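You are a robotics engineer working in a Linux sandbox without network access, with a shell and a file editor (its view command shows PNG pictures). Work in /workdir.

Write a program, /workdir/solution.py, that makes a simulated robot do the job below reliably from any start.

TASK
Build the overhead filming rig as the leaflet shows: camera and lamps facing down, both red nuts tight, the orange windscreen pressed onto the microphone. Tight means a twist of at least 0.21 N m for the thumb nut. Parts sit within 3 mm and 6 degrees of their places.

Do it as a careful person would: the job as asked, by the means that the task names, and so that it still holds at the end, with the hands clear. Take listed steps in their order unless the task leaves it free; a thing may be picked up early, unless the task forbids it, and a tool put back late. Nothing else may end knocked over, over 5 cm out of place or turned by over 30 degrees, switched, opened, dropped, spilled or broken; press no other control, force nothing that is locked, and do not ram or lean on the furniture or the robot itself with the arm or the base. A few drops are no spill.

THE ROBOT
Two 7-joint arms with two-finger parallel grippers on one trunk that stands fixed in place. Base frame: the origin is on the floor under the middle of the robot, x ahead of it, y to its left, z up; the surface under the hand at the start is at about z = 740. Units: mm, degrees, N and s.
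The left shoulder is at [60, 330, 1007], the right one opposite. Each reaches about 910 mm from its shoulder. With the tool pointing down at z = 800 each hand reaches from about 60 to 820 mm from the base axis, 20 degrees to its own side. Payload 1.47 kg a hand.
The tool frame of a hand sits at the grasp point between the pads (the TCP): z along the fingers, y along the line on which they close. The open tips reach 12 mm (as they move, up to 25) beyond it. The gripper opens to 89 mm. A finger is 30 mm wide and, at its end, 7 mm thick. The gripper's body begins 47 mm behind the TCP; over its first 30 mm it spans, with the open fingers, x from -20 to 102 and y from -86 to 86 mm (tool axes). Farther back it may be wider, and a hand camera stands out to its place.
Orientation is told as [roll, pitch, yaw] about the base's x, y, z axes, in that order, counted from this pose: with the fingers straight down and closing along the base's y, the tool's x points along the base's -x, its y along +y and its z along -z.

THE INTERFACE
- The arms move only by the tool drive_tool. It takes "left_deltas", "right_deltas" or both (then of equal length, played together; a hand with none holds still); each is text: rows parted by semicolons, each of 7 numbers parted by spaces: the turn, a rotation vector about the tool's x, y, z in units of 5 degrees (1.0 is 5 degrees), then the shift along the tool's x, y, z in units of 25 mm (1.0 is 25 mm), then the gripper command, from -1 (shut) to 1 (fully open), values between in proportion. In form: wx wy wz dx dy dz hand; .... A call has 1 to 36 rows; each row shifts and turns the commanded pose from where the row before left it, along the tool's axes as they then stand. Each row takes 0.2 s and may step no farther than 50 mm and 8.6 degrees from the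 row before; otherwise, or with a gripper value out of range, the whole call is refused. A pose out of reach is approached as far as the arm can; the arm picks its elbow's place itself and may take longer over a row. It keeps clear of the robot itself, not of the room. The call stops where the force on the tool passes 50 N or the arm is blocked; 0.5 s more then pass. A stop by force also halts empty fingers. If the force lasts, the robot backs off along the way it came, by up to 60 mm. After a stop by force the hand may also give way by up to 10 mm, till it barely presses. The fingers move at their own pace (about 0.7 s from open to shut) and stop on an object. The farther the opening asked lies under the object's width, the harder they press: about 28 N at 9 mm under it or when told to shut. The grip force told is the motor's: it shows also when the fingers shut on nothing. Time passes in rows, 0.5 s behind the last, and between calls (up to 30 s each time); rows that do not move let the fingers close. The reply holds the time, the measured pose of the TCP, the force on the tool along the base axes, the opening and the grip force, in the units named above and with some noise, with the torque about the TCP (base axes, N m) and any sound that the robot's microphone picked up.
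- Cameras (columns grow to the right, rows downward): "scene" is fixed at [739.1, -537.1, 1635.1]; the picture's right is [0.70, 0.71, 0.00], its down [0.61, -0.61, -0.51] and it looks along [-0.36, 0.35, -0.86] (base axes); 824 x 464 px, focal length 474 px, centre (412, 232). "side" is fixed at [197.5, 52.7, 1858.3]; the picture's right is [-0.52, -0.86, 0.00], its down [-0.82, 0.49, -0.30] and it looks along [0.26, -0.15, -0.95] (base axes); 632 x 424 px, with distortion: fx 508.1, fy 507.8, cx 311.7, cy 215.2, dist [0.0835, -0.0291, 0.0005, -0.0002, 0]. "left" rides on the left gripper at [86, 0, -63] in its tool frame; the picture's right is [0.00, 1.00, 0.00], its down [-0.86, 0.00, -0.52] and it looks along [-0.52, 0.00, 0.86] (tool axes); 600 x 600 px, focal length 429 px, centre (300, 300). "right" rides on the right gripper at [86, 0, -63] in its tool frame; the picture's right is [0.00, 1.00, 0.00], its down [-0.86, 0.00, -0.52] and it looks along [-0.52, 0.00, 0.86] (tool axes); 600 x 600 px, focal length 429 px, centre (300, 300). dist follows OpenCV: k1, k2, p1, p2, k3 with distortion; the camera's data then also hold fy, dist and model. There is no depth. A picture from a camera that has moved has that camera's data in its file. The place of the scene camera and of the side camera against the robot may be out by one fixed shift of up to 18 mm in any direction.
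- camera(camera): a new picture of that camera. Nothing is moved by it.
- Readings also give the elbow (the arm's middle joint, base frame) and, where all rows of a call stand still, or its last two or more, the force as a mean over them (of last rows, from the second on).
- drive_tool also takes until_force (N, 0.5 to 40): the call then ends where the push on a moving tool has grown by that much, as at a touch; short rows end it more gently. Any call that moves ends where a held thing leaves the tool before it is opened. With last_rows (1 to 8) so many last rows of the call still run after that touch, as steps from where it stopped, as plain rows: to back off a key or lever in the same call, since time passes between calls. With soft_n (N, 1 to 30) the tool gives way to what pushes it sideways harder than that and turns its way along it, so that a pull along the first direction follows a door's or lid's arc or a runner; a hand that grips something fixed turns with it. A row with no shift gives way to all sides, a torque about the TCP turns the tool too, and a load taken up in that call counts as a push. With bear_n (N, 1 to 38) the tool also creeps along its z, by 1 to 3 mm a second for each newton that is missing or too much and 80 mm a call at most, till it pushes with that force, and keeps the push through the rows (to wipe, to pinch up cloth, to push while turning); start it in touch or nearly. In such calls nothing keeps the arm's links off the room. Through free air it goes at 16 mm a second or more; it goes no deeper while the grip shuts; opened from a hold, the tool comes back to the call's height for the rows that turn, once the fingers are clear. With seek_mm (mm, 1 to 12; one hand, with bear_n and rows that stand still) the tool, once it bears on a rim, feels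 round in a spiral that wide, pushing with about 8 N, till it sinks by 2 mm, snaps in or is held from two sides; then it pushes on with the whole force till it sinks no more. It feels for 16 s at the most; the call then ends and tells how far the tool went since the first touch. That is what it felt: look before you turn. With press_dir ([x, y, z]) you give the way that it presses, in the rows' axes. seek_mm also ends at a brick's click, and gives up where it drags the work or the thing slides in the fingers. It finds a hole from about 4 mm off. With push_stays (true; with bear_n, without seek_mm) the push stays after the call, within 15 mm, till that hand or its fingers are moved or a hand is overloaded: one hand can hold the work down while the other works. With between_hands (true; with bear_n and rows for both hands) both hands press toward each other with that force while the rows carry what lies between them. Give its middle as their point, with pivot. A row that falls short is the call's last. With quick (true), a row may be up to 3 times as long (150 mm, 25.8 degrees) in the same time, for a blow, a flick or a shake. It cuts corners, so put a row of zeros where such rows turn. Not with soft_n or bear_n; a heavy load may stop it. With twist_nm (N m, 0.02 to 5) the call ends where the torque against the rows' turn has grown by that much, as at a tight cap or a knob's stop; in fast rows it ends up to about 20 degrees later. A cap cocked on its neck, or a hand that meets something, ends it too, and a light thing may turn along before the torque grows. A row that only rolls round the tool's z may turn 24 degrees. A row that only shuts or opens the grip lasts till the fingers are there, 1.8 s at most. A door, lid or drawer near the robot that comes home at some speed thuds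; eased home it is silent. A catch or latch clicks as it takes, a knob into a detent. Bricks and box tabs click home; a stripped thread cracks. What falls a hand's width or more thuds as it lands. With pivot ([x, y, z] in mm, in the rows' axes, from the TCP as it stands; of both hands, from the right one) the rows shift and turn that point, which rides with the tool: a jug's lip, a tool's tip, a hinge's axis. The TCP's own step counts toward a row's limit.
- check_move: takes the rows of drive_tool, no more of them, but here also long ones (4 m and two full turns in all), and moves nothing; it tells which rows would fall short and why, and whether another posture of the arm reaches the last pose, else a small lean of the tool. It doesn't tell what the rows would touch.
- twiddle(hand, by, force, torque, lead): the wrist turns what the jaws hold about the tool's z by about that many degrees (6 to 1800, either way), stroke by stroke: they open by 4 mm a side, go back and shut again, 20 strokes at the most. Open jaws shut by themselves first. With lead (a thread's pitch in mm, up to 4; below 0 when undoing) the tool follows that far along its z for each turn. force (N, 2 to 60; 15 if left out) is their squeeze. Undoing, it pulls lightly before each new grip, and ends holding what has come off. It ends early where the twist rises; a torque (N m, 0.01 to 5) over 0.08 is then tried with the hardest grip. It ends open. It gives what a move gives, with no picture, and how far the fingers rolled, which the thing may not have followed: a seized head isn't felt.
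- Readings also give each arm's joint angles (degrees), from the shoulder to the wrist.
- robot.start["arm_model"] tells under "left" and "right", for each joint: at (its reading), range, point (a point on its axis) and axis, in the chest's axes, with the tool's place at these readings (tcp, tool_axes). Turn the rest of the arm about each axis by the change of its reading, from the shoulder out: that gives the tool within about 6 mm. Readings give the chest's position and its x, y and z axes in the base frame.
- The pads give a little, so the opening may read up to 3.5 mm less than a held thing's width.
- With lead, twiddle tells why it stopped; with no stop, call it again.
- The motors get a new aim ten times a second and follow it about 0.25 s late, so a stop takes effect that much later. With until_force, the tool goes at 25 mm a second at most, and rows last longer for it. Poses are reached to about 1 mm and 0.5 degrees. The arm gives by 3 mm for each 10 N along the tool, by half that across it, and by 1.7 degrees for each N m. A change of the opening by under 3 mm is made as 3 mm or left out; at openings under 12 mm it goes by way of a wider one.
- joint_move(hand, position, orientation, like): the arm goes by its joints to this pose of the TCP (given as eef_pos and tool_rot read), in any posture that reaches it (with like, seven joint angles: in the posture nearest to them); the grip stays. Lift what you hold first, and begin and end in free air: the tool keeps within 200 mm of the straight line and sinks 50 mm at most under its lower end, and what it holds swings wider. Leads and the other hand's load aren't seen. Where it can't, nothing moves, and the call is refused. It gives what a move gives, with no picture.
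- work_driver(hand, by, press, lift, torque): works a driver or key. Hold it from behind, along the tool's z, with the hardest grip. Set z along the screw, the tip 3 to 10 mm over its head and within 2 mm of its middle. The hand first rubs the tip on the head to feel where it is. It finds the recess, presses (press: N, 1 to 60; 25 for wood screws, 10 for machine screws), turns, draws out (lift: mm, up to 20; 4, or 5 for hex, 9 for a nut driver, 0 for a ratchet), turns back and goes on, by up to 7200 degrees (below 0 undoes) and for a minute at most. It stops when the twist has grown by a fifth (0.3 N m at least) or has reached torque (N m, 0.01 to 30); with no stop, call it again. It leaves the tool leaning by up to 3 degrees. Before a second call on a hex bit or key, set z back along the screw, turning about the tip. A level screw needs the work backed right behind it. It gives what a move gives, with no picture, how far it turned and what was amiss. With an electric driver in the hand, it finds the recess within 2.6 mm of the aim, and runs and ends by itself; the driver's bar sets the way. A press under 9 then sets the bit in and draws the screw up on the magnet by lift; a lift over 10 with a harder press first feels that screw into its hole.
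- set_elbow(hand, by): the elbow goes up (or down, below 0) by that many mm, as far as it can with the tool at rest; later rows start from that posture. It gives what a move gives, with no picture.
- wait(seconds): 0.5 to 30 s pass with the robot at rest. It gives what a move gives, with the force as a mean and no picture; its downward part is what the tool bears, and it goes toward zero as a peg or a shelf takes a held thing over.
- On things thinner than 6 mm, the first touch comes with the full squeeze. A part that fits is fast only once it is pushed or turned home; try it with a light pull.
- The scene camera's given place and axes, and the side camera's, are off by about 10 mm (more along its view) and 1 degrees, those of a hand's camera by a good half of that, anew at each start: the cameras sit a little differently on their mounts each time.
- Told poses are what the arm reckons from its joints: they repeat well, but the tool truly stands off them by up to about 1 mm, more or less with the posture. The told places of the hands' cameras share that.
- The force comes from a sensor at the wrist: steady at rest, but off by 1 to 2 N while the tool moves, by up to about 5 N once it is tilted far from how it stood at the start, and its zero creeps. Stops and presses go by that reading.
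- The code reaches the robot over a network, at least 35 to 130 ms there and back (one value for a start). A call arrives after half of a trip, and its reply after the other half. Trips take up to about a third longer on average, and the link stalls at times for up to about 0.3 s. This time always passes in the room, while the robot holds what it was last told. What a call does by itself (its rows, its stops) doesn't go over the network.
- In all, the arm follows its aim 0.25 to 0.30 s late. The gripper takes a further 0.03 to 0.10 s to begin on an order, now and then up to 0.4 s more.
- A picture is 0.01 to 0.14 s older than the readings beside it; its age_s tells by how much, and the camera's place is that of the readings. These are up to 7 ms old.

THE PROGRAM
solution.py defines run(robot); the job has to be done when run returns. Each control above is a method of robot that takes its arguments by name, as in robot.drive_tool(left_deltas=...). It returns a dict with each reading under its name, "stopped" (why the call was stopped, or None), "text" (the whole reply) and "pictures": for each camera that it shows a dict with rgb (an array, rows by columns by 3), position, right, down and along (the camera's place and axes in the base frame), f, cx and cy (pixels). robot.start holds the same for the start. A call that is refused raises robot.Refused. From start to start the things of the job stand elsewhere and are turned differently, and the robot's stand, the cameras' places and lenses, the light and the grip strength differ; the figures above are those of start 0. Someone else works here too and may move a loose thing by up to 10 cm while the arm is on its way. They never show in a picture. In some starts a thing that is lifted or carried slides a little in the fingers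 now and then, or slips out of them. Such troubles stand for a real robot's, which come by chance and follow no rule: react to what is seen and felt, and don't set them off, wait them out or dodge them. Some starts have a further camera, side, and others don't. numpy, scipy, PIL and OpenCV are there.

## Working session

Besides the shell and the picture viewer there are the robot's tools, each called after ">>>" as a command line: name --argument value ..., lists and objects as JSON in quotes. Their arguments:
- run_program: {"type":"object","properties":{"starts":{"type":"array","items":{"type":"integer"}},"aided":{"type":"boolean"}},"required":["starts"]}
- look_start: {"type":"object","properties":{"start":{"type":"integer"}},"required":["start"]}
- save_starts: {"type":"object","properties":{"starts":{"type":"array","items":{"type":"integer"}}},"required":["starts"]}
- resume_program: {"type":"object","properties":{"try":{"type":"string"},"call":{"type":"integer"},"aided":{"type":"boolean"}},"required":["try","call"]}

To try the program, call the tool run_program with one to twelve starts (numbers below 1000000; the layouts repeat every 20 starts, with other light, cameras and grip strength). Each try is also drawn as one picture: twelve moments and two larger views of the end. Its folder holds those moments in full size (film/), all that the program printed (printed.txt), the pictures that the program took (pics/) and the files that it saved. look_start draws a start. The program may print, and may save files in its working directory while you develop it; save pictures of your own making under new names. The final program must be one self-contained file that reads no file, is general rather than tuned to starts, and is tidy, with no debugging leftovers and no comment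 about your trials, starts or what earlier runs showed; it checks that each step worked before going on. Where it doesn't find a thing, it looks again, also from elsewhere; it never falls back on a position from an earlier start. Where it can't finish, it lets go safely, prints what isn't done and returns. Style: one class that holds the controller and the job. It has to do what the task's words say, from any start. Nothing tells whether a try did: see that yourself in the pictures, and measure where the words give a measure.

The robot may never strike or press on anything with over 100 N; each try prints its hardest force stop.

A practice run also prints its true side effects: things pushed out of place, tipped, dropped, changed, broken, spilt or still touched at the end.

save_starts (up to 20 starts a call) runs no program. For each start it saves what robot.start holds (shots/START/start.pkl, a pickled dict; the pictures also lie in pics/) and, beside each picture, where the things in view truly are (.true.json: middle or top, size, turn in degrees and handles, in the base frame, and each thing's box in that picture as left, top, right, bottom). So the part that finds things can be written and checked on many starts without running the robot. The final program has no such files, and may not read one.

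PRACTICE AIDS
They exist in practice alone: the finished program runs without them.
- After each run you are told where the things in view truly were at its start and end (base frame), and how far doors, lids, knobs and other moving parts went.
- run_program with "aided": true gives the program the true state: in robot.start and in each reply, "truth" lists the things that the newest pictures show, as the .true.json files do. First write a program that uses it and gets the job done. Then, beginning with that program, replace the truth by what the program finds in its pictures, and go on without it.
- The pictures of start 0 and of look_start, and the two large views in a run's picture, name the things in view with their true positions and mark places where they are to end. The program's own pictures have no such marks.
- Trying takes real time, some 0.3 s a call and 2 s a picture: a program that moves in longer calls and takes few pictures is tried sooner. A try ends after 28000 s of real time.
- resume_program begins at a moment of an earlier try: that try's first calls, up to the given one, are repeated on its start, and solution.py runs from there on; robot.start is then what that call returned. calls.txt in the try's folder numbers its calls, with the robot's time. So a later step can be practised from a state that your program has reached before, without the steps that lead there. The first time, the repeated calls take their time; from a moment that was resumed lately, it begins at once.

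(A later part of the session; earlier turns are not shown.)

```bash
cd /workdir; ls; ls dev; wc -l src/*.py; ls -d */ | head -50
```

```text
dev
pics
runs
shots
solution.py
src
start0
v
P6.pkl
base0.py
base1.py
c_job_026.txt
cl
drops.py
e1.py
e2.py
e3.py
e4.py
e5.py
exp_head.py
fitshape.py
kin1.py
lg
ls
m1.py
m2.py
m3.py
m4.py
measure.py
mk.py
mounts.pkl
mounts2.pkl
off.py
scenes.pkl
survey0.py
t1.py
t10.py
t11.py
t12.py
t13.py
t2.py
t3.py
t4.py
t5.py
t6.py
t7.py
t8.py
t9.py
truth.py
view.py
vis.py
wrap.py
  396 src/a_geometry.py
  391 src/b_vision.py
  803 src/c_job.py
 1590 total
dev/
pics/
runs/
shots/
src/
start0/
v/
```

```bash
cd /workdir; cat src/a_geometry.py
```

```text
"""Builds the overhead filming rig of the leaflet with both arms.

Every thing is a small set of boxes and cylinders. The same models are fitted
to the edges in the hand cameras' pictures, and keep the hands off the scene.
Poses are 4 x 4 matrices; units are mm, degrees and N.
"""
import contextlib
import itertools
from types import SimpleNamespace as Record

import cv2
import numpy as np
from scipy.optimize import least_squares
from scipy.spatial.transform import Rotation

HANDS = ("left", "right")
SIDE = {"left": 1, "right": -1}
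TABLE = 740.0
OPEN = 89.0
CAMERA_TURN = (-31.13, 0, 90)
JOINTS_LOW = np.array([-100, -48, -1, 40, -110, 18, -155])
JOINTS_HIGH = np.array([100, 100, 1, 168, 110, 150, 155])
JOINTS_EASY = np.array([10, 15, 0.1, 25, 30, 15, 70])
SLABS = ("plate", "frame tray", "camera tray", "bridge")
UP = np.array([0.0, 0.0, 1.0])
STANDING = np.array([2.0, 2, 2, 0, 0, 3])


# ---------------------------------------------------------------- geometry

def pose(position=(0, 0, 0), rpy=(0, 0, 0)):
    matrix = np.eye(4)
    matrix[:3, :3] = Rotation.from_euler("xyz", rpy, degrees=True).as_matrix()
    matrix[:3, 3] = position
    return matrix


def spin(turn):
    return pose(rpy=(0, 0, turn))


FINGERS_DOWN = pose(rpy=(0, 180, 0))


def tool_pose(position, rpy):
    return pose(position, rpy) @ FINGERS_DOWN


def tool_angles(tool):
    return Rotation.from_matrix((tool @ FINGERS_DOWN)[:3, :3]).as_euler("xyz", degrees=True)


def inverse(matrix):
    return np.linalg.inv(matrix)


def apply(matrix, points):
    return np.asarray(points, float) @ matrix[:3, :3].T + matrix[:3, 3]


def shifted(matrix, by):
    return pose(by) @ matrix


def nudged(matrix, step, frame):
    """The pose after a shift and a rotation vector along and about the axes of frame."""
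    change = pose(step[:3])
    change[:3, :3] = Rotation.from_rotvec(step[3:], degrees=True).as_matrix()
    return frame @ change @ inverse(frame) @ matrix


def unit(vectors):
    return vectors / np.maximum(np.linalg.norm(vectors, axis=-1, keepdims=True), 1e-9)


def wrap(angle, period=360.0):
    return (angle + period / 2) % period - period / 2


def heading(matrix):
    return np.degrees(np.arctan2(matrix[1, 0], matrix[0, 0]))


def lean(matrix):
    return np.degrees(np.arccos(np.clip(matrix[2, 2], -1, 1)))


def box(a, b, low, high, x=0.0, y=0.0, hole=None, drawn=True):
    return Record(round=False, centre=np.array([x, y, (low + high) / 2]),
                  half=np.array([a, b, (high - low) / 2]), hole=hole, drawn=drawn)


def rod(r, low, high, x=0.0, y=0.0, hole=None, drawn=True):
    return Record(round=True, centre=np.array([x, y, (low + high) / 2]),
                  half=np.array([r, r, (high - low) / 2]), hole=hole and (hole, hole), drawn=drawn)


def line(start, end):
    """An edge as rows of a point and its tangent."""
    start, end = np.array(start, float), np.array(end, float)
    length = np.linalg.norm(end - start)
    inset = min(1.5 / length, 0.3)
    along = np.linspace(inset, 1 - inset, int(np.clip(length / 2.5, 2, 28)))[:, None]
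    return np.hstack([start + (end - start) * along, np.tile(unit(end - start), (len(along), 1))])


def rectangle(a, b, z, x=0.0, y=0.0):
    corners = [(x - a, y - b, z), (x + a, y - b, z), (x + a, y + b, z), (x - a, y + b, z)]
    return np.vstack([line(corners[i - 1], corners[i]) for i in range(4)])


def circle(r, z, x=0.0, y=0.0):
    t = np.linspace(0, 2 * np.pi, int(np.clip(r * 3, 16, 48)), endpoint=False)
    return np.c_[x + r * np.cos(t), y + r * np.sin(t), z + 0 * t, -np.sin(t), np.cos(t), 0 * t]


def turned(edges, rpy):
    return apply(pose(rpy=rpy), edges.reshape(-1, 3)).reshape(-1, 6)


def sharp_edges(solid):
    (x, y, z), (a, b, h) = solid.centre, solid.half
    if solid.round:
        edges = [circle(a, z + h, x, y), circle(a, z - h, x, y)]
        return edges + ([circle(solid.hole[0], z + h, x, y)] if solid.hole else [])
    edges = [rectangle(a, b, z + h, x, y), rectangle(a, b, z - h, x, y)]
    edges += [line((x + i, y + j, z - h), (x + i, y + j, z + h)) for i in (-a, a) for j in (-b, b)]
    return edges + ([rectangle(*solid.hole, z + h, x, y)] if solid.hole else [])


def outline(shape, eye):
    """All edges of a shape, with its cylinders' flanks as they show from eye."""
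    edges = [shape.edges]
    for solid in shape.solids:
        offset = eye[:2] - solid.centre[:2]
        r, _, h = solid.half
        if solid.round and solid.drawn and h > 2 and np.hypot(*offset) > 1.5 * r:
            towards, aside = np.arctan2(offset[1], offset[0]), np.arccos(r / np.hypot(*offset))
            for t in (towards - aside, towards + aside):
                middle = solid.centre + [r * np.cos(t), r * np.sin(t), 0]
                edges.append(line(middle - h * UP, middle + h * UP))
    return np.vstack(edges)


def crossing(origin, rays, half, is_round):
    """Where rays enter and leave an endless upright prism."""
    if is_round:
        a = (rays[:, :2] ** 2).sum(1) + 1e-9
        b = rays[:, :2] @ origin[:2]
        root = np.sqrt(np.maximum(b * b - a * (origin[:2] @ origin[:2] - half[0] ** 2), 0))
        return (-b - root) / a, (-b + root) / a
    first, second = (-half[:2] - origin[:2]) / rays[:, :2], (half[:2] - origin[:2]) / rays[:, :2]
    return np.minimum(first, second).max(1), np.maximum(first, second).min(1)


def hidden(solids, eye, points, swell):
    """Which points lie behind the solids, each grown by swell."""
    rays = points - eye + 1e-7
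    behind = np.zeros(len(points), bool)
    for solid in solids:
        origin, half = eye - solid.centre, solid.half + swell
        enter, leave = crossing(origin, rays, half, solid.round)
        low, high = (-half[2] - origin[2]) / rays[:, 2], (half[2] - origin[2]) / rays[:, 2]
        enter = np.maximum(np.maximum(enter, np.minimum(low, high)), 0)
        leave = np.minimum(np.minimum(leave, np.maximum(low, high)), 1)
        hit = enter < leave
        if solid.hole:
            hole_in, hole_out = crossing(origin, rays, np.array(solid.hole) - swell, solid.round)
            hit &= (hole_in > enter) | (hole_out < leave)
        behind |= hit
    return behind


def distance(solids, points):
    """Signed distance from points to the nearest solid."""
    nearest = np.full(len(points), np.inf)
    for solid in solids:
        local = np.abs(points - solid.centre)
        across = np.hypot(local[:, :1], local[:, 1:2]) if solid.round else local[:, :2]
        out = np.c_[across - solid.half[:across.shape[1]], local[:, 2] - solid.half[2]]
        gap = np.linalg.norm(np.maximum(out, 0), axis=1) + np.minimum(out.max(1), 0)
        if solid.hole:
            gap = np.maximum(gap, (np.array(solid.hole)[:across.shape[1]] - across).min(1))
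        nearest = np.minimum(nearest, gap)
    return nearest


def skin(solids, spacing):
    """Points all over the solids' surfaces."""
    clouds = []
    for solid in solids:
        ticks = [np.linspace(-1, 1, int(np.ceil(2 * h / spacing)) + 1) for h in solid.half]
        grid = np.stack(np.meshgrid(*ticks), -1).reshape(-1, 3)
        grid = grid[np.abs(grid).max(1) > 0.999]
        if solid.round:
            grid[:, :2] = unit(grid[:, :2]) * np.abs(grid[:, :2]).max(1, keepdims=True)
        clouds.append(solid.centre + grid * solid.half)
    return np.vstack(clouds)


def details(solid):
    """Points close together all over a solid, but for the bare top of a broad one."""
    points = skin([solid], 2.5)
    return points[(np.abs(points - solid.centre) > solid.half - 5)[:, :2].any(1) | (solid.half[0] < 100)]


def shape(solids, period, level, edges=(), stripes=(), tint=(0.02, -0.05), light=(-9, 9), proof=0.48):
    """A model of a thing.

    period: the turn about z that leaves it as it was, 0 if any does. level: the height of the
    edges by which it is searched for. tint and light: its colour, as tints() gives it.
    proof: the share of its edges that a picture must confirm.
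    """
    edges = np.vstack([edge for solid in solids if solid.drawn for edge in sharp_edges(solid)] + list(edges))
    stripes = np.vstack([np.empty((0, 6)), *stripes])
    lines, surface = np.vstack([edges, stripes]), skin(solids, 6.0)
    low, high = surface.min(0), surface.max(0)
    return Record(solids=solids, period=period, edges=edges, stripes=stripes, tint=tint, light=light, proof=proof,
                  plan=lines[np.abs(lines[:, 2] - level) < 0.01], surface=surface, fine=skin(solids, 2.5),
                  details=np.vstack([lines[:, :3], *map(details, solids)]),
                  middle=(low + high) / 2, half=(high - low) / 2)


def tray(fittings):
    walls = [box(120, 165, 0, 4, drawn=False), box(120, 165, 0, 16, hole=(116, 161), drawn=False)]
    return shape(walls + fittings, 360, 16, [rectangle(119, 164, 16)], proof=0.33)


SHAPES = {
    "plate": shape(
        [box(150, 100, -16, 0, drawn=False),
         box(16.4, 16.4, 0, 32, 125, 25, (10.3, 10.3), False),
         box(16.4, 16.4, 0, 32, -125, 25, (10.3, 10.3), False),
         rod(12.9, 0, 24, 100, -70, 7.4, False), box(34.6, 14.6, 0, 16, -95, -70, (30.4, 10.4), False)],
        360, 0.3,
        [rectangle(16.4, 16.4, 32, 125, 25), rectangle(16.4, 16.4, 32, -125, 25),
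         circle(12.9, 24, 100, -70), rectangle(34.6, 14.6, 16, -95, -70)],
        [rectangle(93.76, 52.25, 0.3, 0, 25)]),
    "frame tray": tray([box(15, 15, 4, 29, 85, 110, (11, 11)), box(15, 15, 4, 29, 20, 110, (11, 11)),
                        rod(12, 4, 24, 85, 20, 8), box(30, 4, 4, 14, -65, 100), box(30, 4, 4, 14, -65, -100)]),
    "camera tray": tray([box(22, 11, 4, 12, 60, -105, (19, 8)), rod(18, 4, 16, -55, -105, 14, False)]),
    "microphone": shape([rod(7, 1.5, 60.3), rod(9, 60.3, 63.1), rod(6, 63.1, 77.8), rod(4.5, 0, 80)], 0, 63.1,
                        proof=0.33),
    "recorder": shape([box(29.5, 9.85, 1.5, 50.7), box(28.6, 8.9, 0, 52)], 180, 50.7,
                      [turned(mark, (90, 0, turn)) for turn in (0, 180)
                       for mark in (rectangle(15, 12, 9.85, -9, 32), circle(5.7, 9.85, 16, 32))], tint=(-0.47, -0.36)),
    "windscreen": shape([rod(13.6, 0, 25.4), rod(10, 20, 31.4), rod(5, 20, 34.4)], 0, 25.4, tint=(0.63, -0.82)),
    "post": shape([box(9.9, 9.9, 1.2, 160), rod(3.8, 160, 176.8), rod(3, 0, 178)], 90, 160),
    "bridge": shape([box(142.9, 26.8, 0, 8), box(34.5, 24.5, 8, 17.2, hole=(32.4, 22.4))], 180, 8,
                    [circle(r, 8, x) for x, r in ((-125, 4.6), (-70, 17.5), (0, 13.5), (70, 17.5), (125, 4.6))],
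                    tint=(-0.55, 0.44)),
    "nut": shape([rod(14.2, 0.4, 14.8), rod(13.3, 0, 17)], 0, 17, [circle(5, 0), circle(3.6, 0)], tint=(0.95, -0.14)),
    "diffuser": shape([rod(16.9, 2, 16.2), rod(15.4, 0, 9), rod(21, 16.2, 25.2, hole=15.4)], 0, 25.2,
                      [circle(14, 23.7)], light=(0.45, 9)),
    "lamp": shape([rod(12.9, 1.5, 16.3), rod(11.4, 0, 20), rod(20, 16.3, 38.6), rod(18.9, 20, 40)], 0, 40,
                  stripes=[circle(20, z) for z in (22.4, 27.4, 32.4)], light=(-9, 0.45)),
    "camera": shape([rod(12.5, 0, 12), box(29.8, 19.9, 12, 29.8), box(21.4, 10.4, 29.8, 42, hole=(18.7, 7.8))], 180, 42),
    "battery": shape([box(16.5, 6, 0, 30)], 180, 30, tint=(0.25, -1.0)),
}


def finger_reach(width):
    """How far the fingertips stand beyond the TCP at this opening."""
    return np.sqrt(55.0 ** 2 - (width / 2 - 9) ** 2) - 30.0


def finger_solids(width):
    tip, y = finger_reach(width), width / 2
    return [solid for s in (-1, 1) for solid in (
        box(15, 3.3, tip - 40, tip, y=s * (y + 3.3)),
        box(9, 3.5, tip - 40, tip - 9, y=s * (y + 10)),
        box(13, 10, tip - 56, tip - 38, y=s * (y + 10)))]


def body_solids(width):
    knuckle = 52 + 0.39 * width
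    return [box(8, knuckle, -85, finger_reach(width) - 58), box(22, 50, -90, -46), box(36, 50, -150, -90),
            rod(50, -290, -150), box(18, 14, -97, -60, x=93), box(25, 6, -128, -85, x=58),
            box(14, 17, -118, -79, x=-43)]


def finger_edges(width):
    """The edges of the fingers that stand out against the background in the hand's camera."""
    tip, y = finger_reach(width) - 1.5, width / 2
    return np.vstack([edge for s in (-1, 1) for edge in (
        line((-12, s * y, tip), (12, s * y, tip)),
        line((-14.5, s * y, tip - 3), (-14.5, s * y, tip - 28)),
        line((15, s * (y + 7.7), tip - 2), (15, s * (y + 7.7), tip - 12)),
        line((15, s * (y + 3), tip), (15, s * (y + 6), tip)))])


def make(kind, place):
    return Record(kind=kind, shape=SHAPES[kind], pose=place, base=None)


def middle_of(thing):
    return apply(thing.pose, thing.shape.middle)


def upper_side(thing):
    """Points on the faces of a thing that look up."""
    solids, points, up = thing.shape.solids, thing.shape.fine, thing.pose[2, :3]
    points = points[(distance(solids, points - 2 * up) < -1.5) & (distance(solids, points + 2 * up) > 1.5)]
    return apply(thing.pose, points[::len(points) // 200 + 1])


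def room(points, scene, limit=40.0):
    """Distance from points to the nearest thing, up to limit."""
    nearest = np.full(len(points), limit)
    for thing in scene:
        local = apply(inverse(thing.pose), points)
        near = (np.abs(local - thing.shape.middle) < thing.shape.half + limit).all(1)
        nearest[near] = np.minimum(nearest[near], distance(thing.shape.solids, local[near]))
    return nearest


def ground(points, scene):
    """The points, each let down onto the table, a tray's floor, the plate or the bridge."""
    landed = points * [1, 1, 0] + TABLE * UP
    for thing in scene:
        if thing.kind in SLABS:
            slab = thing.shape.solids[0]
            local = apply(inverse(thing.pose), points)
            over = (np.abs(local[..., :2]) < slab.half[:2]).all(-1) & (local[..., 2] > 0)
            landed[over, 2] = np.maximum(landed[over, 2], thing.pose[2, 3] + slab.centre[2] + slab.half[2])
    return landed


def resting(model, turn, spot):
    """The pose of a shape, turned like turn, with its middle over spot and its lowest point at spot's height."""
    offset = apply(turn, model.middle)
    offset[2] = apply(turn, model.surface)[:, 2].min()
    return shifted(turn, spot - offset)


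def alike(model, place):
    """The poses that leave a shape just as it is at place."""
    return [place @ spin(turn) for turn in np.arange(0, 360, model.period or 15)]


def spun_towards(model, place, turn):
    """Of those poses, the one nearest to a spin by turn."""
    return place @ spin(turn - wrap(turn, model.period or 0.1))


def straight(start, goal, stride, swing=6.0):
    """Poses from start to goal, at most stride mm and swing degrees apart."""
    change = inverse(start) @ goal
    step = np.r_[change[:3, 3], Rotation.from_matrix(change[:3, :3]).as_rotvec(degrees=True)]
    count = int(max(np.linalg.norm(step[:3]) / stride, np.linalg.norm(step[3:]) / swing)) + 1
    return [nudged(start, step * (k + 1) / count, start) for k in range(count)]


# ---------------------------------------------------------------- arms

def linkage(arm, joints):
    """For rows of joint angles: a point on each joint's axis, the axes and the tool's pose."""
    frames, points, axes = np.tile(arm.chest, (len(joints), 1, 1)), [], []
    for point, axis, turns in zip(arm.points, arm.axes, (joints - arm.at).T):
        points.append(frames[:, :3, :3] @ point + frames[:, :3, 3])
        axes.append(frames[:, :3, :3] @ axis)
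        steps = np.tile(np.eye(4), (len(joints), 1, 1))
        steps[:, :3, :3] = Rotation.from_rotvec(np.outer(turns, axis), degrees=True).as_matrix()
        steps[:, :3, 3] = point - steps[:, :3, :3] @ point
        frames = frames @ steps
    return np.stack(points, 1), np.stack(axes, 1), frames @ arm.tool


def postures(arm, tools):
    """Joint angles with the elbow on top for tool poses, and their strain: infinite out of reach."""
    tools = np.array(tools)
    wrist = tools[:, :3, 3] - 200 * tools[:, :3, 2] - arm.shoulder
    bearing = np.degrees(np.arctan2(wrist[:, 1], wrist[:, 0]))
    twist = wrap(np.degrees(np.arctan2(-tools[:, 0, 1], tools[:, 1, 1])) - 180 - bearing)
    joints = np.tile([0.0, 10, 0, 100, 0, 70, 0], (len(tools), 1))
    joints[:, 0], joints[:, 6] = -arm.side * bearing, arm.side * twist
    free = [0, 1, 3, 4, 5, 6]
    for _ in range(25):
        points, axes, reached = linkage(arm, joints)
        turn = Rotation.from_matrix(tools[:, :3, :3] @ reached[:, :3, :3].transpose(0, 2, 1)).as_rotvec()
        error = np.c_[tools[:, :3, 3] - reached[:, :3, 3], 200 * turn]
        if np.abs(error).max() < 0.02:
            break
        rates = np.dstack([np.cross(axes, reached[:, None, :3, 3] - points), 200 * axes])[:, free]
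        step = np.linalg.solve(rates @ rates.transpose(0, 2, 1) + 20 * np.eye(6), rates @ error[..., None])[..., 0]
        joints[:, free] += np.degrees(step) / np.maximum(np.abs(step).max(1, keepdims=True) / 0.4, 1)
    slack = np.minimum(joints - JOINTS_LOW, JOINTS_HIGH - joints)
    strain = (np.maximum(1 - slack / JOINTS_EASY, 0) ** 2).sum(1)
    return joints, np.where((slack.min(1) > 0) & (np.abs(error).max(1) < 0.5), strain, np.inf)


def sweep(arm, waypoints):
    """Tool poses close together along straight lines in joint space."""
    legs = [np.linspace(start, end, int(np.abs((end - start) * [1, 1, 1, 1, 0.6, 0.6, 0.4]).max() / 2.5) + 2)
            for start, end in zip(waypoints, waypoints[1:])]
    return linkage(arm, np.vstack(legs))[2]
```

```bash
cd /workdir; cat src/b_vision.py
```

```text
# ---------------------------------------------------------------- vision

def project(view, points):
    local = apply(inverse(view.camera), points)
    return local[..., :2] / np.maximum(local[..., 2:], 1.0) * view.focal + view.centre


def lookup(image, pixels):
    rows = pixels.reshape(-1, pixels.shape[-2], 2).astype(np.float32)
    return cv2.remap(image, rows, None, cv2.INTER_LINEAR).reshape(*pixels.shape[:-1], -1)


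def normals(view, points, tangents):
    """The pixels of edge points, and the directions across the edge there."""
    pixels = project(view, points)
    return pixels, unit(project(view, points + tangents) - pixels)[..., ::-1] * [-1, 1]


def doubled(directions):
    x, y = directions[..., 0], directions[..., 1]
    return np.stack([x * x - y * y, 2 * x * y], -1)


def edge_field(image):
    """Per pixel, a vector of length 0 to 1 at twice the angle of the colour gradient."""
    slopes = np.stack([cv2.Sobel(image, cv2.CV_32F, *order, scale=0.125) for order in ((1, 0), (0, 1))], -1)
    field = doubled(slopes).mean(2)
    energy = np.linalg.norm(field, axis=2, keepdims=True)
    return field / (energy + 6 + 6 * np.median(energy[energy > 0]))


def in_sight(view, points, scene):
    """Which points the view shows, with the scene's things and the fingers in the way."""
    clear = (np.abs(project(view, points) - view.centre) < view.centre - 5).all(1)
    blockers = [(thing.shape.solids, thing.pose, -0.3) for thing in scene]
    for solids, place, swell in blockers + [(finger_solids(view.width), view.tool, 1.2)]:
        local = inverse(place)
        clear[clear] = ~hidden(solids, apply(local, view.camera[:3, 3]), apply(local, points[clear]), swell)
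    return clear


def seen_edges(view, thing, scene):
    """The thing's visible edges in its own frame; a last column marks printed stripes."""
    edges = outline(thing.shape, apply(inverse(thing.pose), view.camera[:3, 3]))
    edges = np.c_[np.vstack([edges, thing.shape.stripes]), np.repeat([0, 1], [len(edges), len(thing.shape.stripes)])]
    return edges[in_sight(view, apply(thing.pose, edges[:, :3]), scene + [thing])]


def edge_offsets(view, pixels, across, stripe, reach):
    """How far across each pixel the nearest edge lies, and how strong it is."""
    ticks = np.arange(-np.ceil(reach) - 3.5, np.ceil(reach) + 3.6, 0.5)
    samples = pixels[:, None] + ticks[:, None] * across[:, None]
    along = across[:, None, ::-1] * [1, -1]
    profile = np.mean([lookup(view.image, samples + k * along) for k in (-1.5, 0, 1.5)], 0)
    step = np.linalg.norm(profile[:, 7:-5] - profile[:, 5:-7], axis=2) / np.sqrt(3)
    ridge = (profile[:, 6:-6] - (profile[:, :-12] + profile[:, 12:]) / 2).mean(2)
    response, ticks = np.maximum(np.where(stripe[:, None], ridge, step), 0), ticks[7:-7]
    before, here, after = response[:, :-2], response[:, 1:-1], response[:, 2:]
    merit = ((here >= before) & (here > after)) * np.sqrt(here) * np.exp(-(ticks / reach) ** 2)
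    best = np.arange(len(pixels)), merit.argmax(1)
    bend = np.minimum(before[best] - 2 * here[best] + after[best], -1e-6)
    return ticks[best[1]] + 0.25 * (before[best] - after[best]) / bend, here[best] * (merit.max(1) > 0)


def measure(view, thing, edges, reach):
    points = apply(thing.pose, edges[:, :3])
    pixels, across = normals(view, points, edges[:, 3:6] @ thing.pose[:3, :3].T)
    offsets, strength = edge_offsets(view, pixels, across, edges[:, 6] > 0, reach)
    return points, across, np.where(strength > 0, offsets, 0), strength ** 2 / (strength ** 2 + 9.0)


def refine(thing, views, scene, spread, frame, reaches=(3, 2, 1.5, 1.5)):
    """Fits the thing's pose to the edges; spread is how far it may be off along and about frame's axes."""
    start, total, axes = thing.pose, np.zeros(6), frame[:3, :3]
    stiffness = np.diag(1 / np.maximum(spread, 1e-3) ** 2)
    visible = [(view, seen_edges(view, thing, scene)) for view in views]
    for reach in reaches:
        matrix, vector = stiffness.copy(), -stiffness @ total
        for view, edges in visible:
            if len(edges):
                points, across, offsets, weight = measure(view, thing, edges, reach)
                pixels = project(view, points)
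                slope = np.stack([((project(view, points + a) - pixels) * across).sum(1) for a in axes.T], 1)
                rows = np.c_[slope, np.radians(np.cross(apply(inverse(frame), points), slope))]
                weight = weight * (1 + 8 * edges[:, 6]) / (1 + (3 * offsets / reach) ** 2) / 4
                matrix += rows.T @ (rows * weight[:, None])
                vector += rows.T @ (offsets * weight)
        total += np.linalg.solve(matrix, vector)
        thing.pose = nudged(start, total, frame)


def settle(thing, views, scene, spread, frame):
    """Brings a rough pose near enough for refine, by sampling poses on ever sharper edge fields."""
    random = np.random.default_rng(0)
    start, mean, scatter = thing.pose, np.zeros(6), np.diag(np.square(spread))
    for blur in (5, 5, 3, 3, 3, 1.5, 1.5, 1.5):
        steps = random.multivariate_normal(mean, scatter, 240)
        turns = Rotation.from_rotvec(steps[:, 3:], degrees=True).as_matrix().transpose(0, 2, 1)
        merit = -0.002 * ((steps / np.maximum(spread, 1e-3)) ** 2).sum(1)
        local = inverse(frame) @ start
        for view in views:
            edges = seen_edges(view, thing, scene)
            edges = edges[::len(edges) // 150 + 1]
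            if len(edges) > 5:
                points = apply(frame, apply(local, edges[:, :3]) @ turns + steps[:, None, :3])
                tangents = edges[:, 3:6] @ local[:3, :3].T @ turns @ frame[:3, :3].T
                pixels, across = normals(view, points, tangents)
                field = cv2.GaussianBlur(view.field, (0, 0), blur)
                merit += (lookup(field, pixels) * doubled(across)).sum(2).mean(1) / len(views)
        elite = steps[np.argsort(-merit)[:24]]
        mean, scatter = elite.mean(0), 0.85 * np.cov(elite.T) + 0.15 * scatter
        thing.pose = nudged(start, mean, frame)


def evidence(thing, views, scene):
    """How many of the thing's visible edge points the pictures confirm, and of how many."""
    confirmed, count = 0.0, 0
    for view in views:
        edges = seen_edges(view, thing, scene)
        if len(edges):
            points, across, offsets, weight = measure(view, thing, edges, 2.0)
            aligned = (unit(lookup(view.field, project(view, points) + offsets[:, None] * across))
                       * doubled(across)).sum(1) > 0.7
            confirmed += (weight * (np.abs(offsets) < 1.2) * (aligned | (edges[:, 6] > 0))).sum()
            count += len(edges)
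    return confirmed, count


def support(thing, views, scene):
    confirmed, count = evidence(thing, views, scene)
    return confirmed / (count + 10)


def candidates(model, views, height, centre, radius, count):
    """Upright poses, the base at height, whose plan outline best matches the pictures."""
    scale = 2.0
    ticks = np.arange(-radius - 200, radius + 200, scale)
    plane = np.stack(np.meshgrid(ticks + centre[0], ticks + centre[1], [height + model.plan[0, 2]]), -1)[:, :, 0]
    field = np.mean([edge_field(lookup(cv2.GaussianBlur(view.image, (0, 0), 1.0), project(view, plane)))
                     for view in views], 0)
    field = cv2.GaussianBlur(field, (0, 0), 1.0)
    extent = np.hypot(*model.plan[:, :2].T).max()
    size = int(extent / scale) + 2
    turns = np.arange(0, min(model.period, 180) or 1, min(12, 300 / extent))
    scores = []
    for turn in turns:
        spin = pose(rpy=(0, 0, turn))[:2, :2]
        cells = np.round(model.plan[:, :2] @ spin.T / scale).astype(int) + size
        template = np.zeros((2 * size + 1, 2 * size + 1, 2), np.float32)
        template[cells[:, 1], cells[:, 0]] = -doubled(model.plan[:, 3:5] @ spin.T)
        scores.append(cv2.matchTemplate(field, template, cv2.TM_CCORR))
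    plane, best, which = plane[size:-size, size:-size], np.max(scores, 0), np.argmax(scores, 0)
    best *= cv2.blur(tinted(views, plane, model).astype(np.float32), (17, 17)) > 0.15
    best[np.abs(plane[..., :2] - centre[:2]).max(2) > radius] = -np.inf
    poses = []
    for _ in range(count):
        peak = np.unravel_index(best.argmax(), best.shape)
        poses.append(pose((*plane[peak][:2], height), (0, 0, turns[which[peak]])))
        best[np.linalg.norm(plane - plane[peak], axis=2) < 12] = -np.inf
    half_turn = pose((*2 * model.plan[:, :2].mean(0), 0), (0, 0, 180))
    return poses + ([place @ half_turn for place in poses] if model.period == 360 else [])


def unexplained(view, scene):
    """The view with the known things and the fingers wiped from its edge field."""
    clouds = [apply(thing.pose, thing.shape.details) for thing in scene]
    pixels = project(view, np.vstack([apply(view.tool, skin(finger_solids(view.width), 2.0)), *clouds]))
    columns, rows = pixels[(np.abs(pixels - view.centre) < view.centre).all(1)].round().astype(int).T
    known = np.zeros(view.field.shape[:2], np.uint8)
    known[rows, columns] = 1
    known = cv2.dilate(known, cv2.getStructuringElement(cv2.MORPH_ELLIPSE, (11, 11)))
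    return Record(**{**vars(view), "field": view.field * (1 - known[..., None])})


def stray_spots(model, views, scene, centre, count):
    """Places, the likeliest first, where something of the shape's colour rests that the scene lacks."""
    plane = ground(np.vstack([table_plane(TABLE + 60), table_plane(TABLE + 400)]), scene)
    middles, corners, sightings = plane + 12 * UP, 0.0, 0.5
    for view in views:
        field = unexplained(view, scene).field
        strength = np.linalg.norm(field, axis=2, keepdims=True)
        field = lookup(cv2.GaussianBlur(np.dstack([field, strength]) * strength, (0, 0), 10), project(view, middles))
        visible = in_sight(view, middles.reshape(-1, 3), scene).reshape(plane.shape[:2])
        corners = corners + visible * np.sqrt(np.maximum(field[..., 2] - np.linalg.norm(field[..., :2], axis=2), 0))
        sightings = sightings + visible
    merit = corners / sightings * np.minimum(cv2.blur(tinted(views, middles, model).astype(np.float32), (7, 7)), 0.3)
    merit /= 1 + (np.linalg.norm((plane - centre)[..., :2], axis=2) / 300) ** 2
    spots = []
    while len(spots) < count and merit.max() > 0:
        spots.append(plane[np.unravel_index(merit.argmax(), merit.shape)])
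        merit[np.linalg.norm(plane - spots[-1], axis=2) < 40] = 0
    return spots


def attitudes(model):
    """Turns that show a shape from all sides, the more closely spaced the longer it is."""
    rings = 2 * int(np.clip(model.half.max() / 6, 6, 14))
    angles = [(yaw, tilt, turn) for tilt in np.linspace(0, 180, rings + 1)
              for yaw in np.linspace(0, 360, max(round(2 * rings * np.sin(np.radians(tilt))), 1), endpoint=False)
              for turn in np.arange(0, model.period or 1, 15 if model.period > 90 else 30)]
    turns = np.tile(np.eye(4), (len(angles), 1, 1))
    turns[:, :3, :3] = Rotation.from_euler("ZYZ", angles, degrees=True).as_matrix()
    return turns


def rough_attitudes(kind, view, spot, count):
    """Unlike poses in which a part that rests near spot best matches the edges in a picture."""
    model, eye = SHAPES[kind], view.camera[:3, 3]
    extent, scale = np.linalg.norm(model.half), view.focal / np.linalg.norm(eye - spot - 15 * UP)
    cell = scale * (0.8 + extent / 60)
    size, reach = int(1.4 * extent * scale / cell), int((20 + 0.9 * extent) * scale / cell)
    ticks = np.arange(-size - reach, size + reach + 1) * cell
    middle = project(view, spot + 15 * UP)
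    field = lookup(cv2.GaussianBlur(view.field, (0, 0), 1.2 * cell), middle + np.stack(np.meshgrid(ticks, ticks), -1))
    found = []
    for turn in attitudes(model):
        place = resting(model, turn, spot)
        local_eye, centre = apply(inverse(place), eye), apply(place, model.middle)
        edges = np.vstack([outline(model, local_eye), model.stripes])
        edges = edges[~hidden(model.solids, local_eye, edges[:, :3], -0.3)]
        pixels, across = normals(view, apply(place, edges[:, :3]), edges[:, 3:] @ turn[:3, :3].T)
        cells = np.clip(np.round((pixels - project(view, centre)) / cell).astype(int) + size, 0, 2 * size)
        template = np.zeros((2 * size + 1, 2 * size + 1, 2), np.float32)
        template[cells[:, 1], cells[:, 0]] = doubled(across)
        _, score, _, peak = cv2.minMaxLoc(cv2.matchTemplate(field, template, cv2.TM_CCORR))
        ray = view.camera[:3, :3] @ np.r_[(middle + (np.array(peak) - reach) * cell - view.centre) / view.focal, 1]
        place = shifted(place, eye + ray * (centre - eye)[2] / ray[2] - centre)
        found.append((score / np.linalg.norm(template), place))
    poses = []
    for _, place in sorted(found, key=lambda entry: -entry[0]):
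        if len(poses) < count and all(apart(model, place, other) > 25 for other in poses):
            poses.append(place)
    return poses


def apart(model, first, second):
    """The angle between two attitudes of a shape, leaving out the turns that make no difference."""
    change = inverse(first) @ second
    return max(lean(change), abs(wrap(heading(change), model.period)) if model.period else 0)


def fitted(kind, place, views, scene, spread):
    """A thing of this kind, fitted to the pictures from a rough pose."""
    thing = make(kind, place)
    settle(thing, views, scene, spread, place @ pose(thing.shape.middle))
    refine(thing, views, scene, np.minimum(spread, 3), thing.pose @ pose(thing.shape.middle))
    return thing


def believable(thing, views, scene):
    """Whether the thing has its colour and leaves the known things their room."""
    overlap = np.mean(room(apply(thing.pose, thing.shape.surface), scene) < -2.5)
    return (overlap < 0.05 and has_its_colour(thing, views, scene)
            and np.mean(room(upper_side(thing) - 3 * UP, scene) < -1) < 0.3)


def stray_part(kind, views, scene, spot, guesses=()):
    """The part that best explains the pictures round spot, in whatever attitude; None if none does."""
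    model = SHAPES[kind]
    spread = np.repeat([3.0, min(7.0, 250 / model.half.max())], 3)
    wiped = [unexplained(view, scene) for view in views]

    def best_of(places):
        trials = [fitted(kind, place, views, scene, spread) for place in places]
        trials = [trial for trial in trials if believable(trial, views, scene)]
        return max(trials, key=lambda trial: np.dot(evidence(trial, wiped, scene), (1, -0.25)), default=None)

    clear = [view for view in wiped if in_sight(view, np.array([spot + 15 * UP]), scene)[0]]
    clear.sort(key=lambda view: np.linalg.norm(project(view, spot) - view.centre))
    part = best_of([*guesses, *(place for view in clear[:2] for place in rough_attitudes(kind, view, spot, 6))])
    if not part:
        return None
    flips = [(1, (0, 0, 0))] + [(share, (180, 0, 0)) for share in (0.6, 1, 1.4)]
    flips += [(1, (0, pitch, 0)) for pitch in (-90, 90) if model.period == 180]
    part = best_of([part.pose @ pose(share * model.middle, rpy) @ pose(-share * model.middle) for share, rpy in flips])
    if part and lean(part.pose) < 20:
        standing = fitted(kind, pose(part.pose[:3, 3], (0, 0, heading(part.pose))), views, scene, STANDING)
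        part = standing if support(standing, views, scene) > support(part, views, scene) - 0.05 else part
    return part if part and support(part, views, scene) > 0.42 and support(part, wiped, scene) > 0.2 else None


def tints(view, points):
    """Colours at points: the logs of red and blue over green, and of green over the plate's."""
    colour = np.log((lookup(view.image, project(view, points)) + 1) / view.grey)
    return np.stack([colour[..., 0] - colour[..., 1], colour[..., 2] - colour[..., 1], colour[..., 1]], -1)


def tinted(views, plane, model):
    return np.any([np.linalg.norm(tints(view, plane)[..., :2] - model.tint, axis=2) < 0.3 for view in views], 0)


def has_its_colour(thing, views, scene):
    model, points = thing.shape, upper_side(thing)
    visible = [(view, points[in_sight(view, points, scene + [thing])]) for view in views]
    seen = [tints(view, spots) for view, spots in visible if len(spots)]
    if not seen:
        return False
    seen = np.vstack(seen)
    middling, bright = np.quantile(seen[:, 2], (0.5, 0.8))
    miss = np.linalg.norm(np.median(seen[:, :2], 0) - model.tint)
    return miss < 0.3 + 0.08 * np.linalg.norm(model.tint) and bright > model.light[0] and middling < model.light[1]


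def patches(mask, plane, least):
    """The points of the plane in each connected patch of the mask, largest first."""
    _, labels, stats, _ = cv2.connectedComponentsWithStats(mask.astype(np.uint8))
    areas = stats[1:, cv2.CC_STAT_AREA]
    return [plane[labels == 1 + k] for k in np.argsort(-areas) if areas[k] >= least]


def table_plane(height):
    return np.stack(np.meshgrid(np.arange(150, 950, 3.0), np.arange(-700, 750, 3.0), [height]), -1)[:, :, 0]


def bridge_poses(views):
    """Rough poses of the bridge, which may lean on a rim, from the blue in the pictures."""
    plane = table_plane(TABLE + 22)
    poses = []
    for patch in patches(tinted(views, plane, SHAPES["bridge"]), plane, 400)[:2]:
        middle, size, turn = cv2.minAreaRect(patch[:, :2].astype(np.float32))
        poses += [pose((*middle, TABLE + 12), (roll, 0, turn + 90 * (size[1] > size[0]))) for roll in (0, -25, 25)]
    return poses


def leaflet(views, scene):
    """The leaflet's leaning face as an obstacle, from where its white foot meets the table."""
    plane = table_plane(TABLE)
    colours = [(tints(view, plane), (np.abs(project(view, plane) - view.centre) < 290).all(2)) for view in views]
    white = [(np.linalg.norm(tint[..., :2], axis=2) < 0.25) & (tint[..., 2] > 0.6) for tint, _ in colours]
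    mask = np.any(white, 0) & np.all([w | ~inside for w, (_, inside) in zip(white, colours)], 0)
    mask &= (plane[..., 0] > 560) & (plane[..., 1] < 150)
    mask &= room(plane.reshape(-1, 3), scene).reshape(mask.shape) > 12
    for patch in patches(mask, plane, 500)[:1]:
        corners = cv2.convexHull(patch[:, :2].astype(np.float32))[:, 0]
        sides = np.roll(corners, -1, 0) - corners
        foot = sides[:, 1].argmin()
        place = pose((*corners[foot], TABLE), (0, 0, np.degrees(np.arctan2(sides[foot, 0], -sides[foot, 1]))))
        local = apply(inverse(place), patch)
        span = local[local[:, 0] < 60, 1]
        face = box(10, np.ptp(span) / 2 + 30, 0, 350, x=10, y=(span.min() + span.max()) / 2)
        return [Record(kind="leaflet", shape=shape([face], 360, 0), pose=place @ pose(rpy=(0, 25, 0)), base=None)]
    return []


def sighting(view, place, edges, reach):
    """Clear edge points of something that stands at place: their model points, pixels and normals."""
    points, across, offsets, weight = measure(view, Record(pose=place), edges, reach)
    pixels = project(view, points) + offsets[:, None] * across
    clear = (weight > 0.8) & (np.abs(pixels - view.centre) < view.centre - 8).all(1)
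    return Record(view=view, points=edges[clear, :3], pixels=pixels[clear], across=across[clear])


def mount_by_fingers(views, mount):
    """The shift of the camera on the tool by which the fingers' edges fall on those in the pictures."""
    edges, ticks = finger_edges(views[0].width), np.arange(-10, 10.1, 0.8)
    shifts = np.stack(np.meshgrid(ticks, ticks, ticks), -1).reshape(-1, 1, 3)
    field = cv2.GaussianBlur(np.mean([view.field for view in views], 0), (0, 0), 2.5)
    lens = Record(camera=mount, focal=views[0].focal, centre=views[0].centre)
    pixels, across = normals(lens, edges[:, :3] - shifts, edges[:, 3:])
    return shifted(mount, shifts[(lookup(field, pixels) * doubled(across)).sum((1, 2)).argmax(), 0])


def hand_eye(stripes, fingers, mount, plate):
    """The camera's pose on the tool and the plate's pose that explain all sightings."""
    def solution(x):
        return mount @ pose(x[:3], x[3:6]), pose(plate[:3, 3] + x[6:9], (0, 0, heading(plate) + x[9]))

    def errors(x):
        camera, place = solution(x)
        misses = [x[:3] / 10, x[3:6], [(place[2, 3] - TABLE - 16) * 0.7]]
        for sight, frame in [(s, place) for s in stripes] + [(s, s.view.tool) for s in fingers]:
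            view = Record(camera=sight.view.tool @ camera, focal=sight.view.focal, centre=sight.view.centre)
            misses.append(((project(view, apply(frame, sight.points)) - sight.pixels) * sight.across).sum(1))
        return np.concatenate(misses)

    fit = least_squares(errors, least_squares(errors, np.zeros(10)).x, loss="soft_l1", f_scale=0.7)
    return (*solution(fit.x), np.median(np.abs(fit.fun)))


def held_pose(kind, expected, view, scene):
    """Where a part sits between the fingers, even after sliding or swinging there."""
    pads = view.tool @ pose((0, 0, finger_reach(view.width) - 8))
    slides = np.r_[0, np.arange(0, 32, 4)]
    trials = [make(kind, shifted(expected, -slide * UP)) for slide in slides]
    for trial in trials[1:]:
        settle(trial, [view], scene, np.array([2.5, 0.3, 2, 0.3, 5, 0.3]), pads)
    for trial in trials:
        refine(trial, [view], scene, [1, 0.4, 1, 0.4, 1.5, 0.4], pads)
    scores = np.array([support(trial, [view], scene) for trial in trials])
    moved = np.array([np.abs(apply(trial.pose - expected, trial.shape.surface)).max() for trial in trials])
    return trials[(scores - 0.06 * np.minimum(moved / 4, 1)).argmax()].pose
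```

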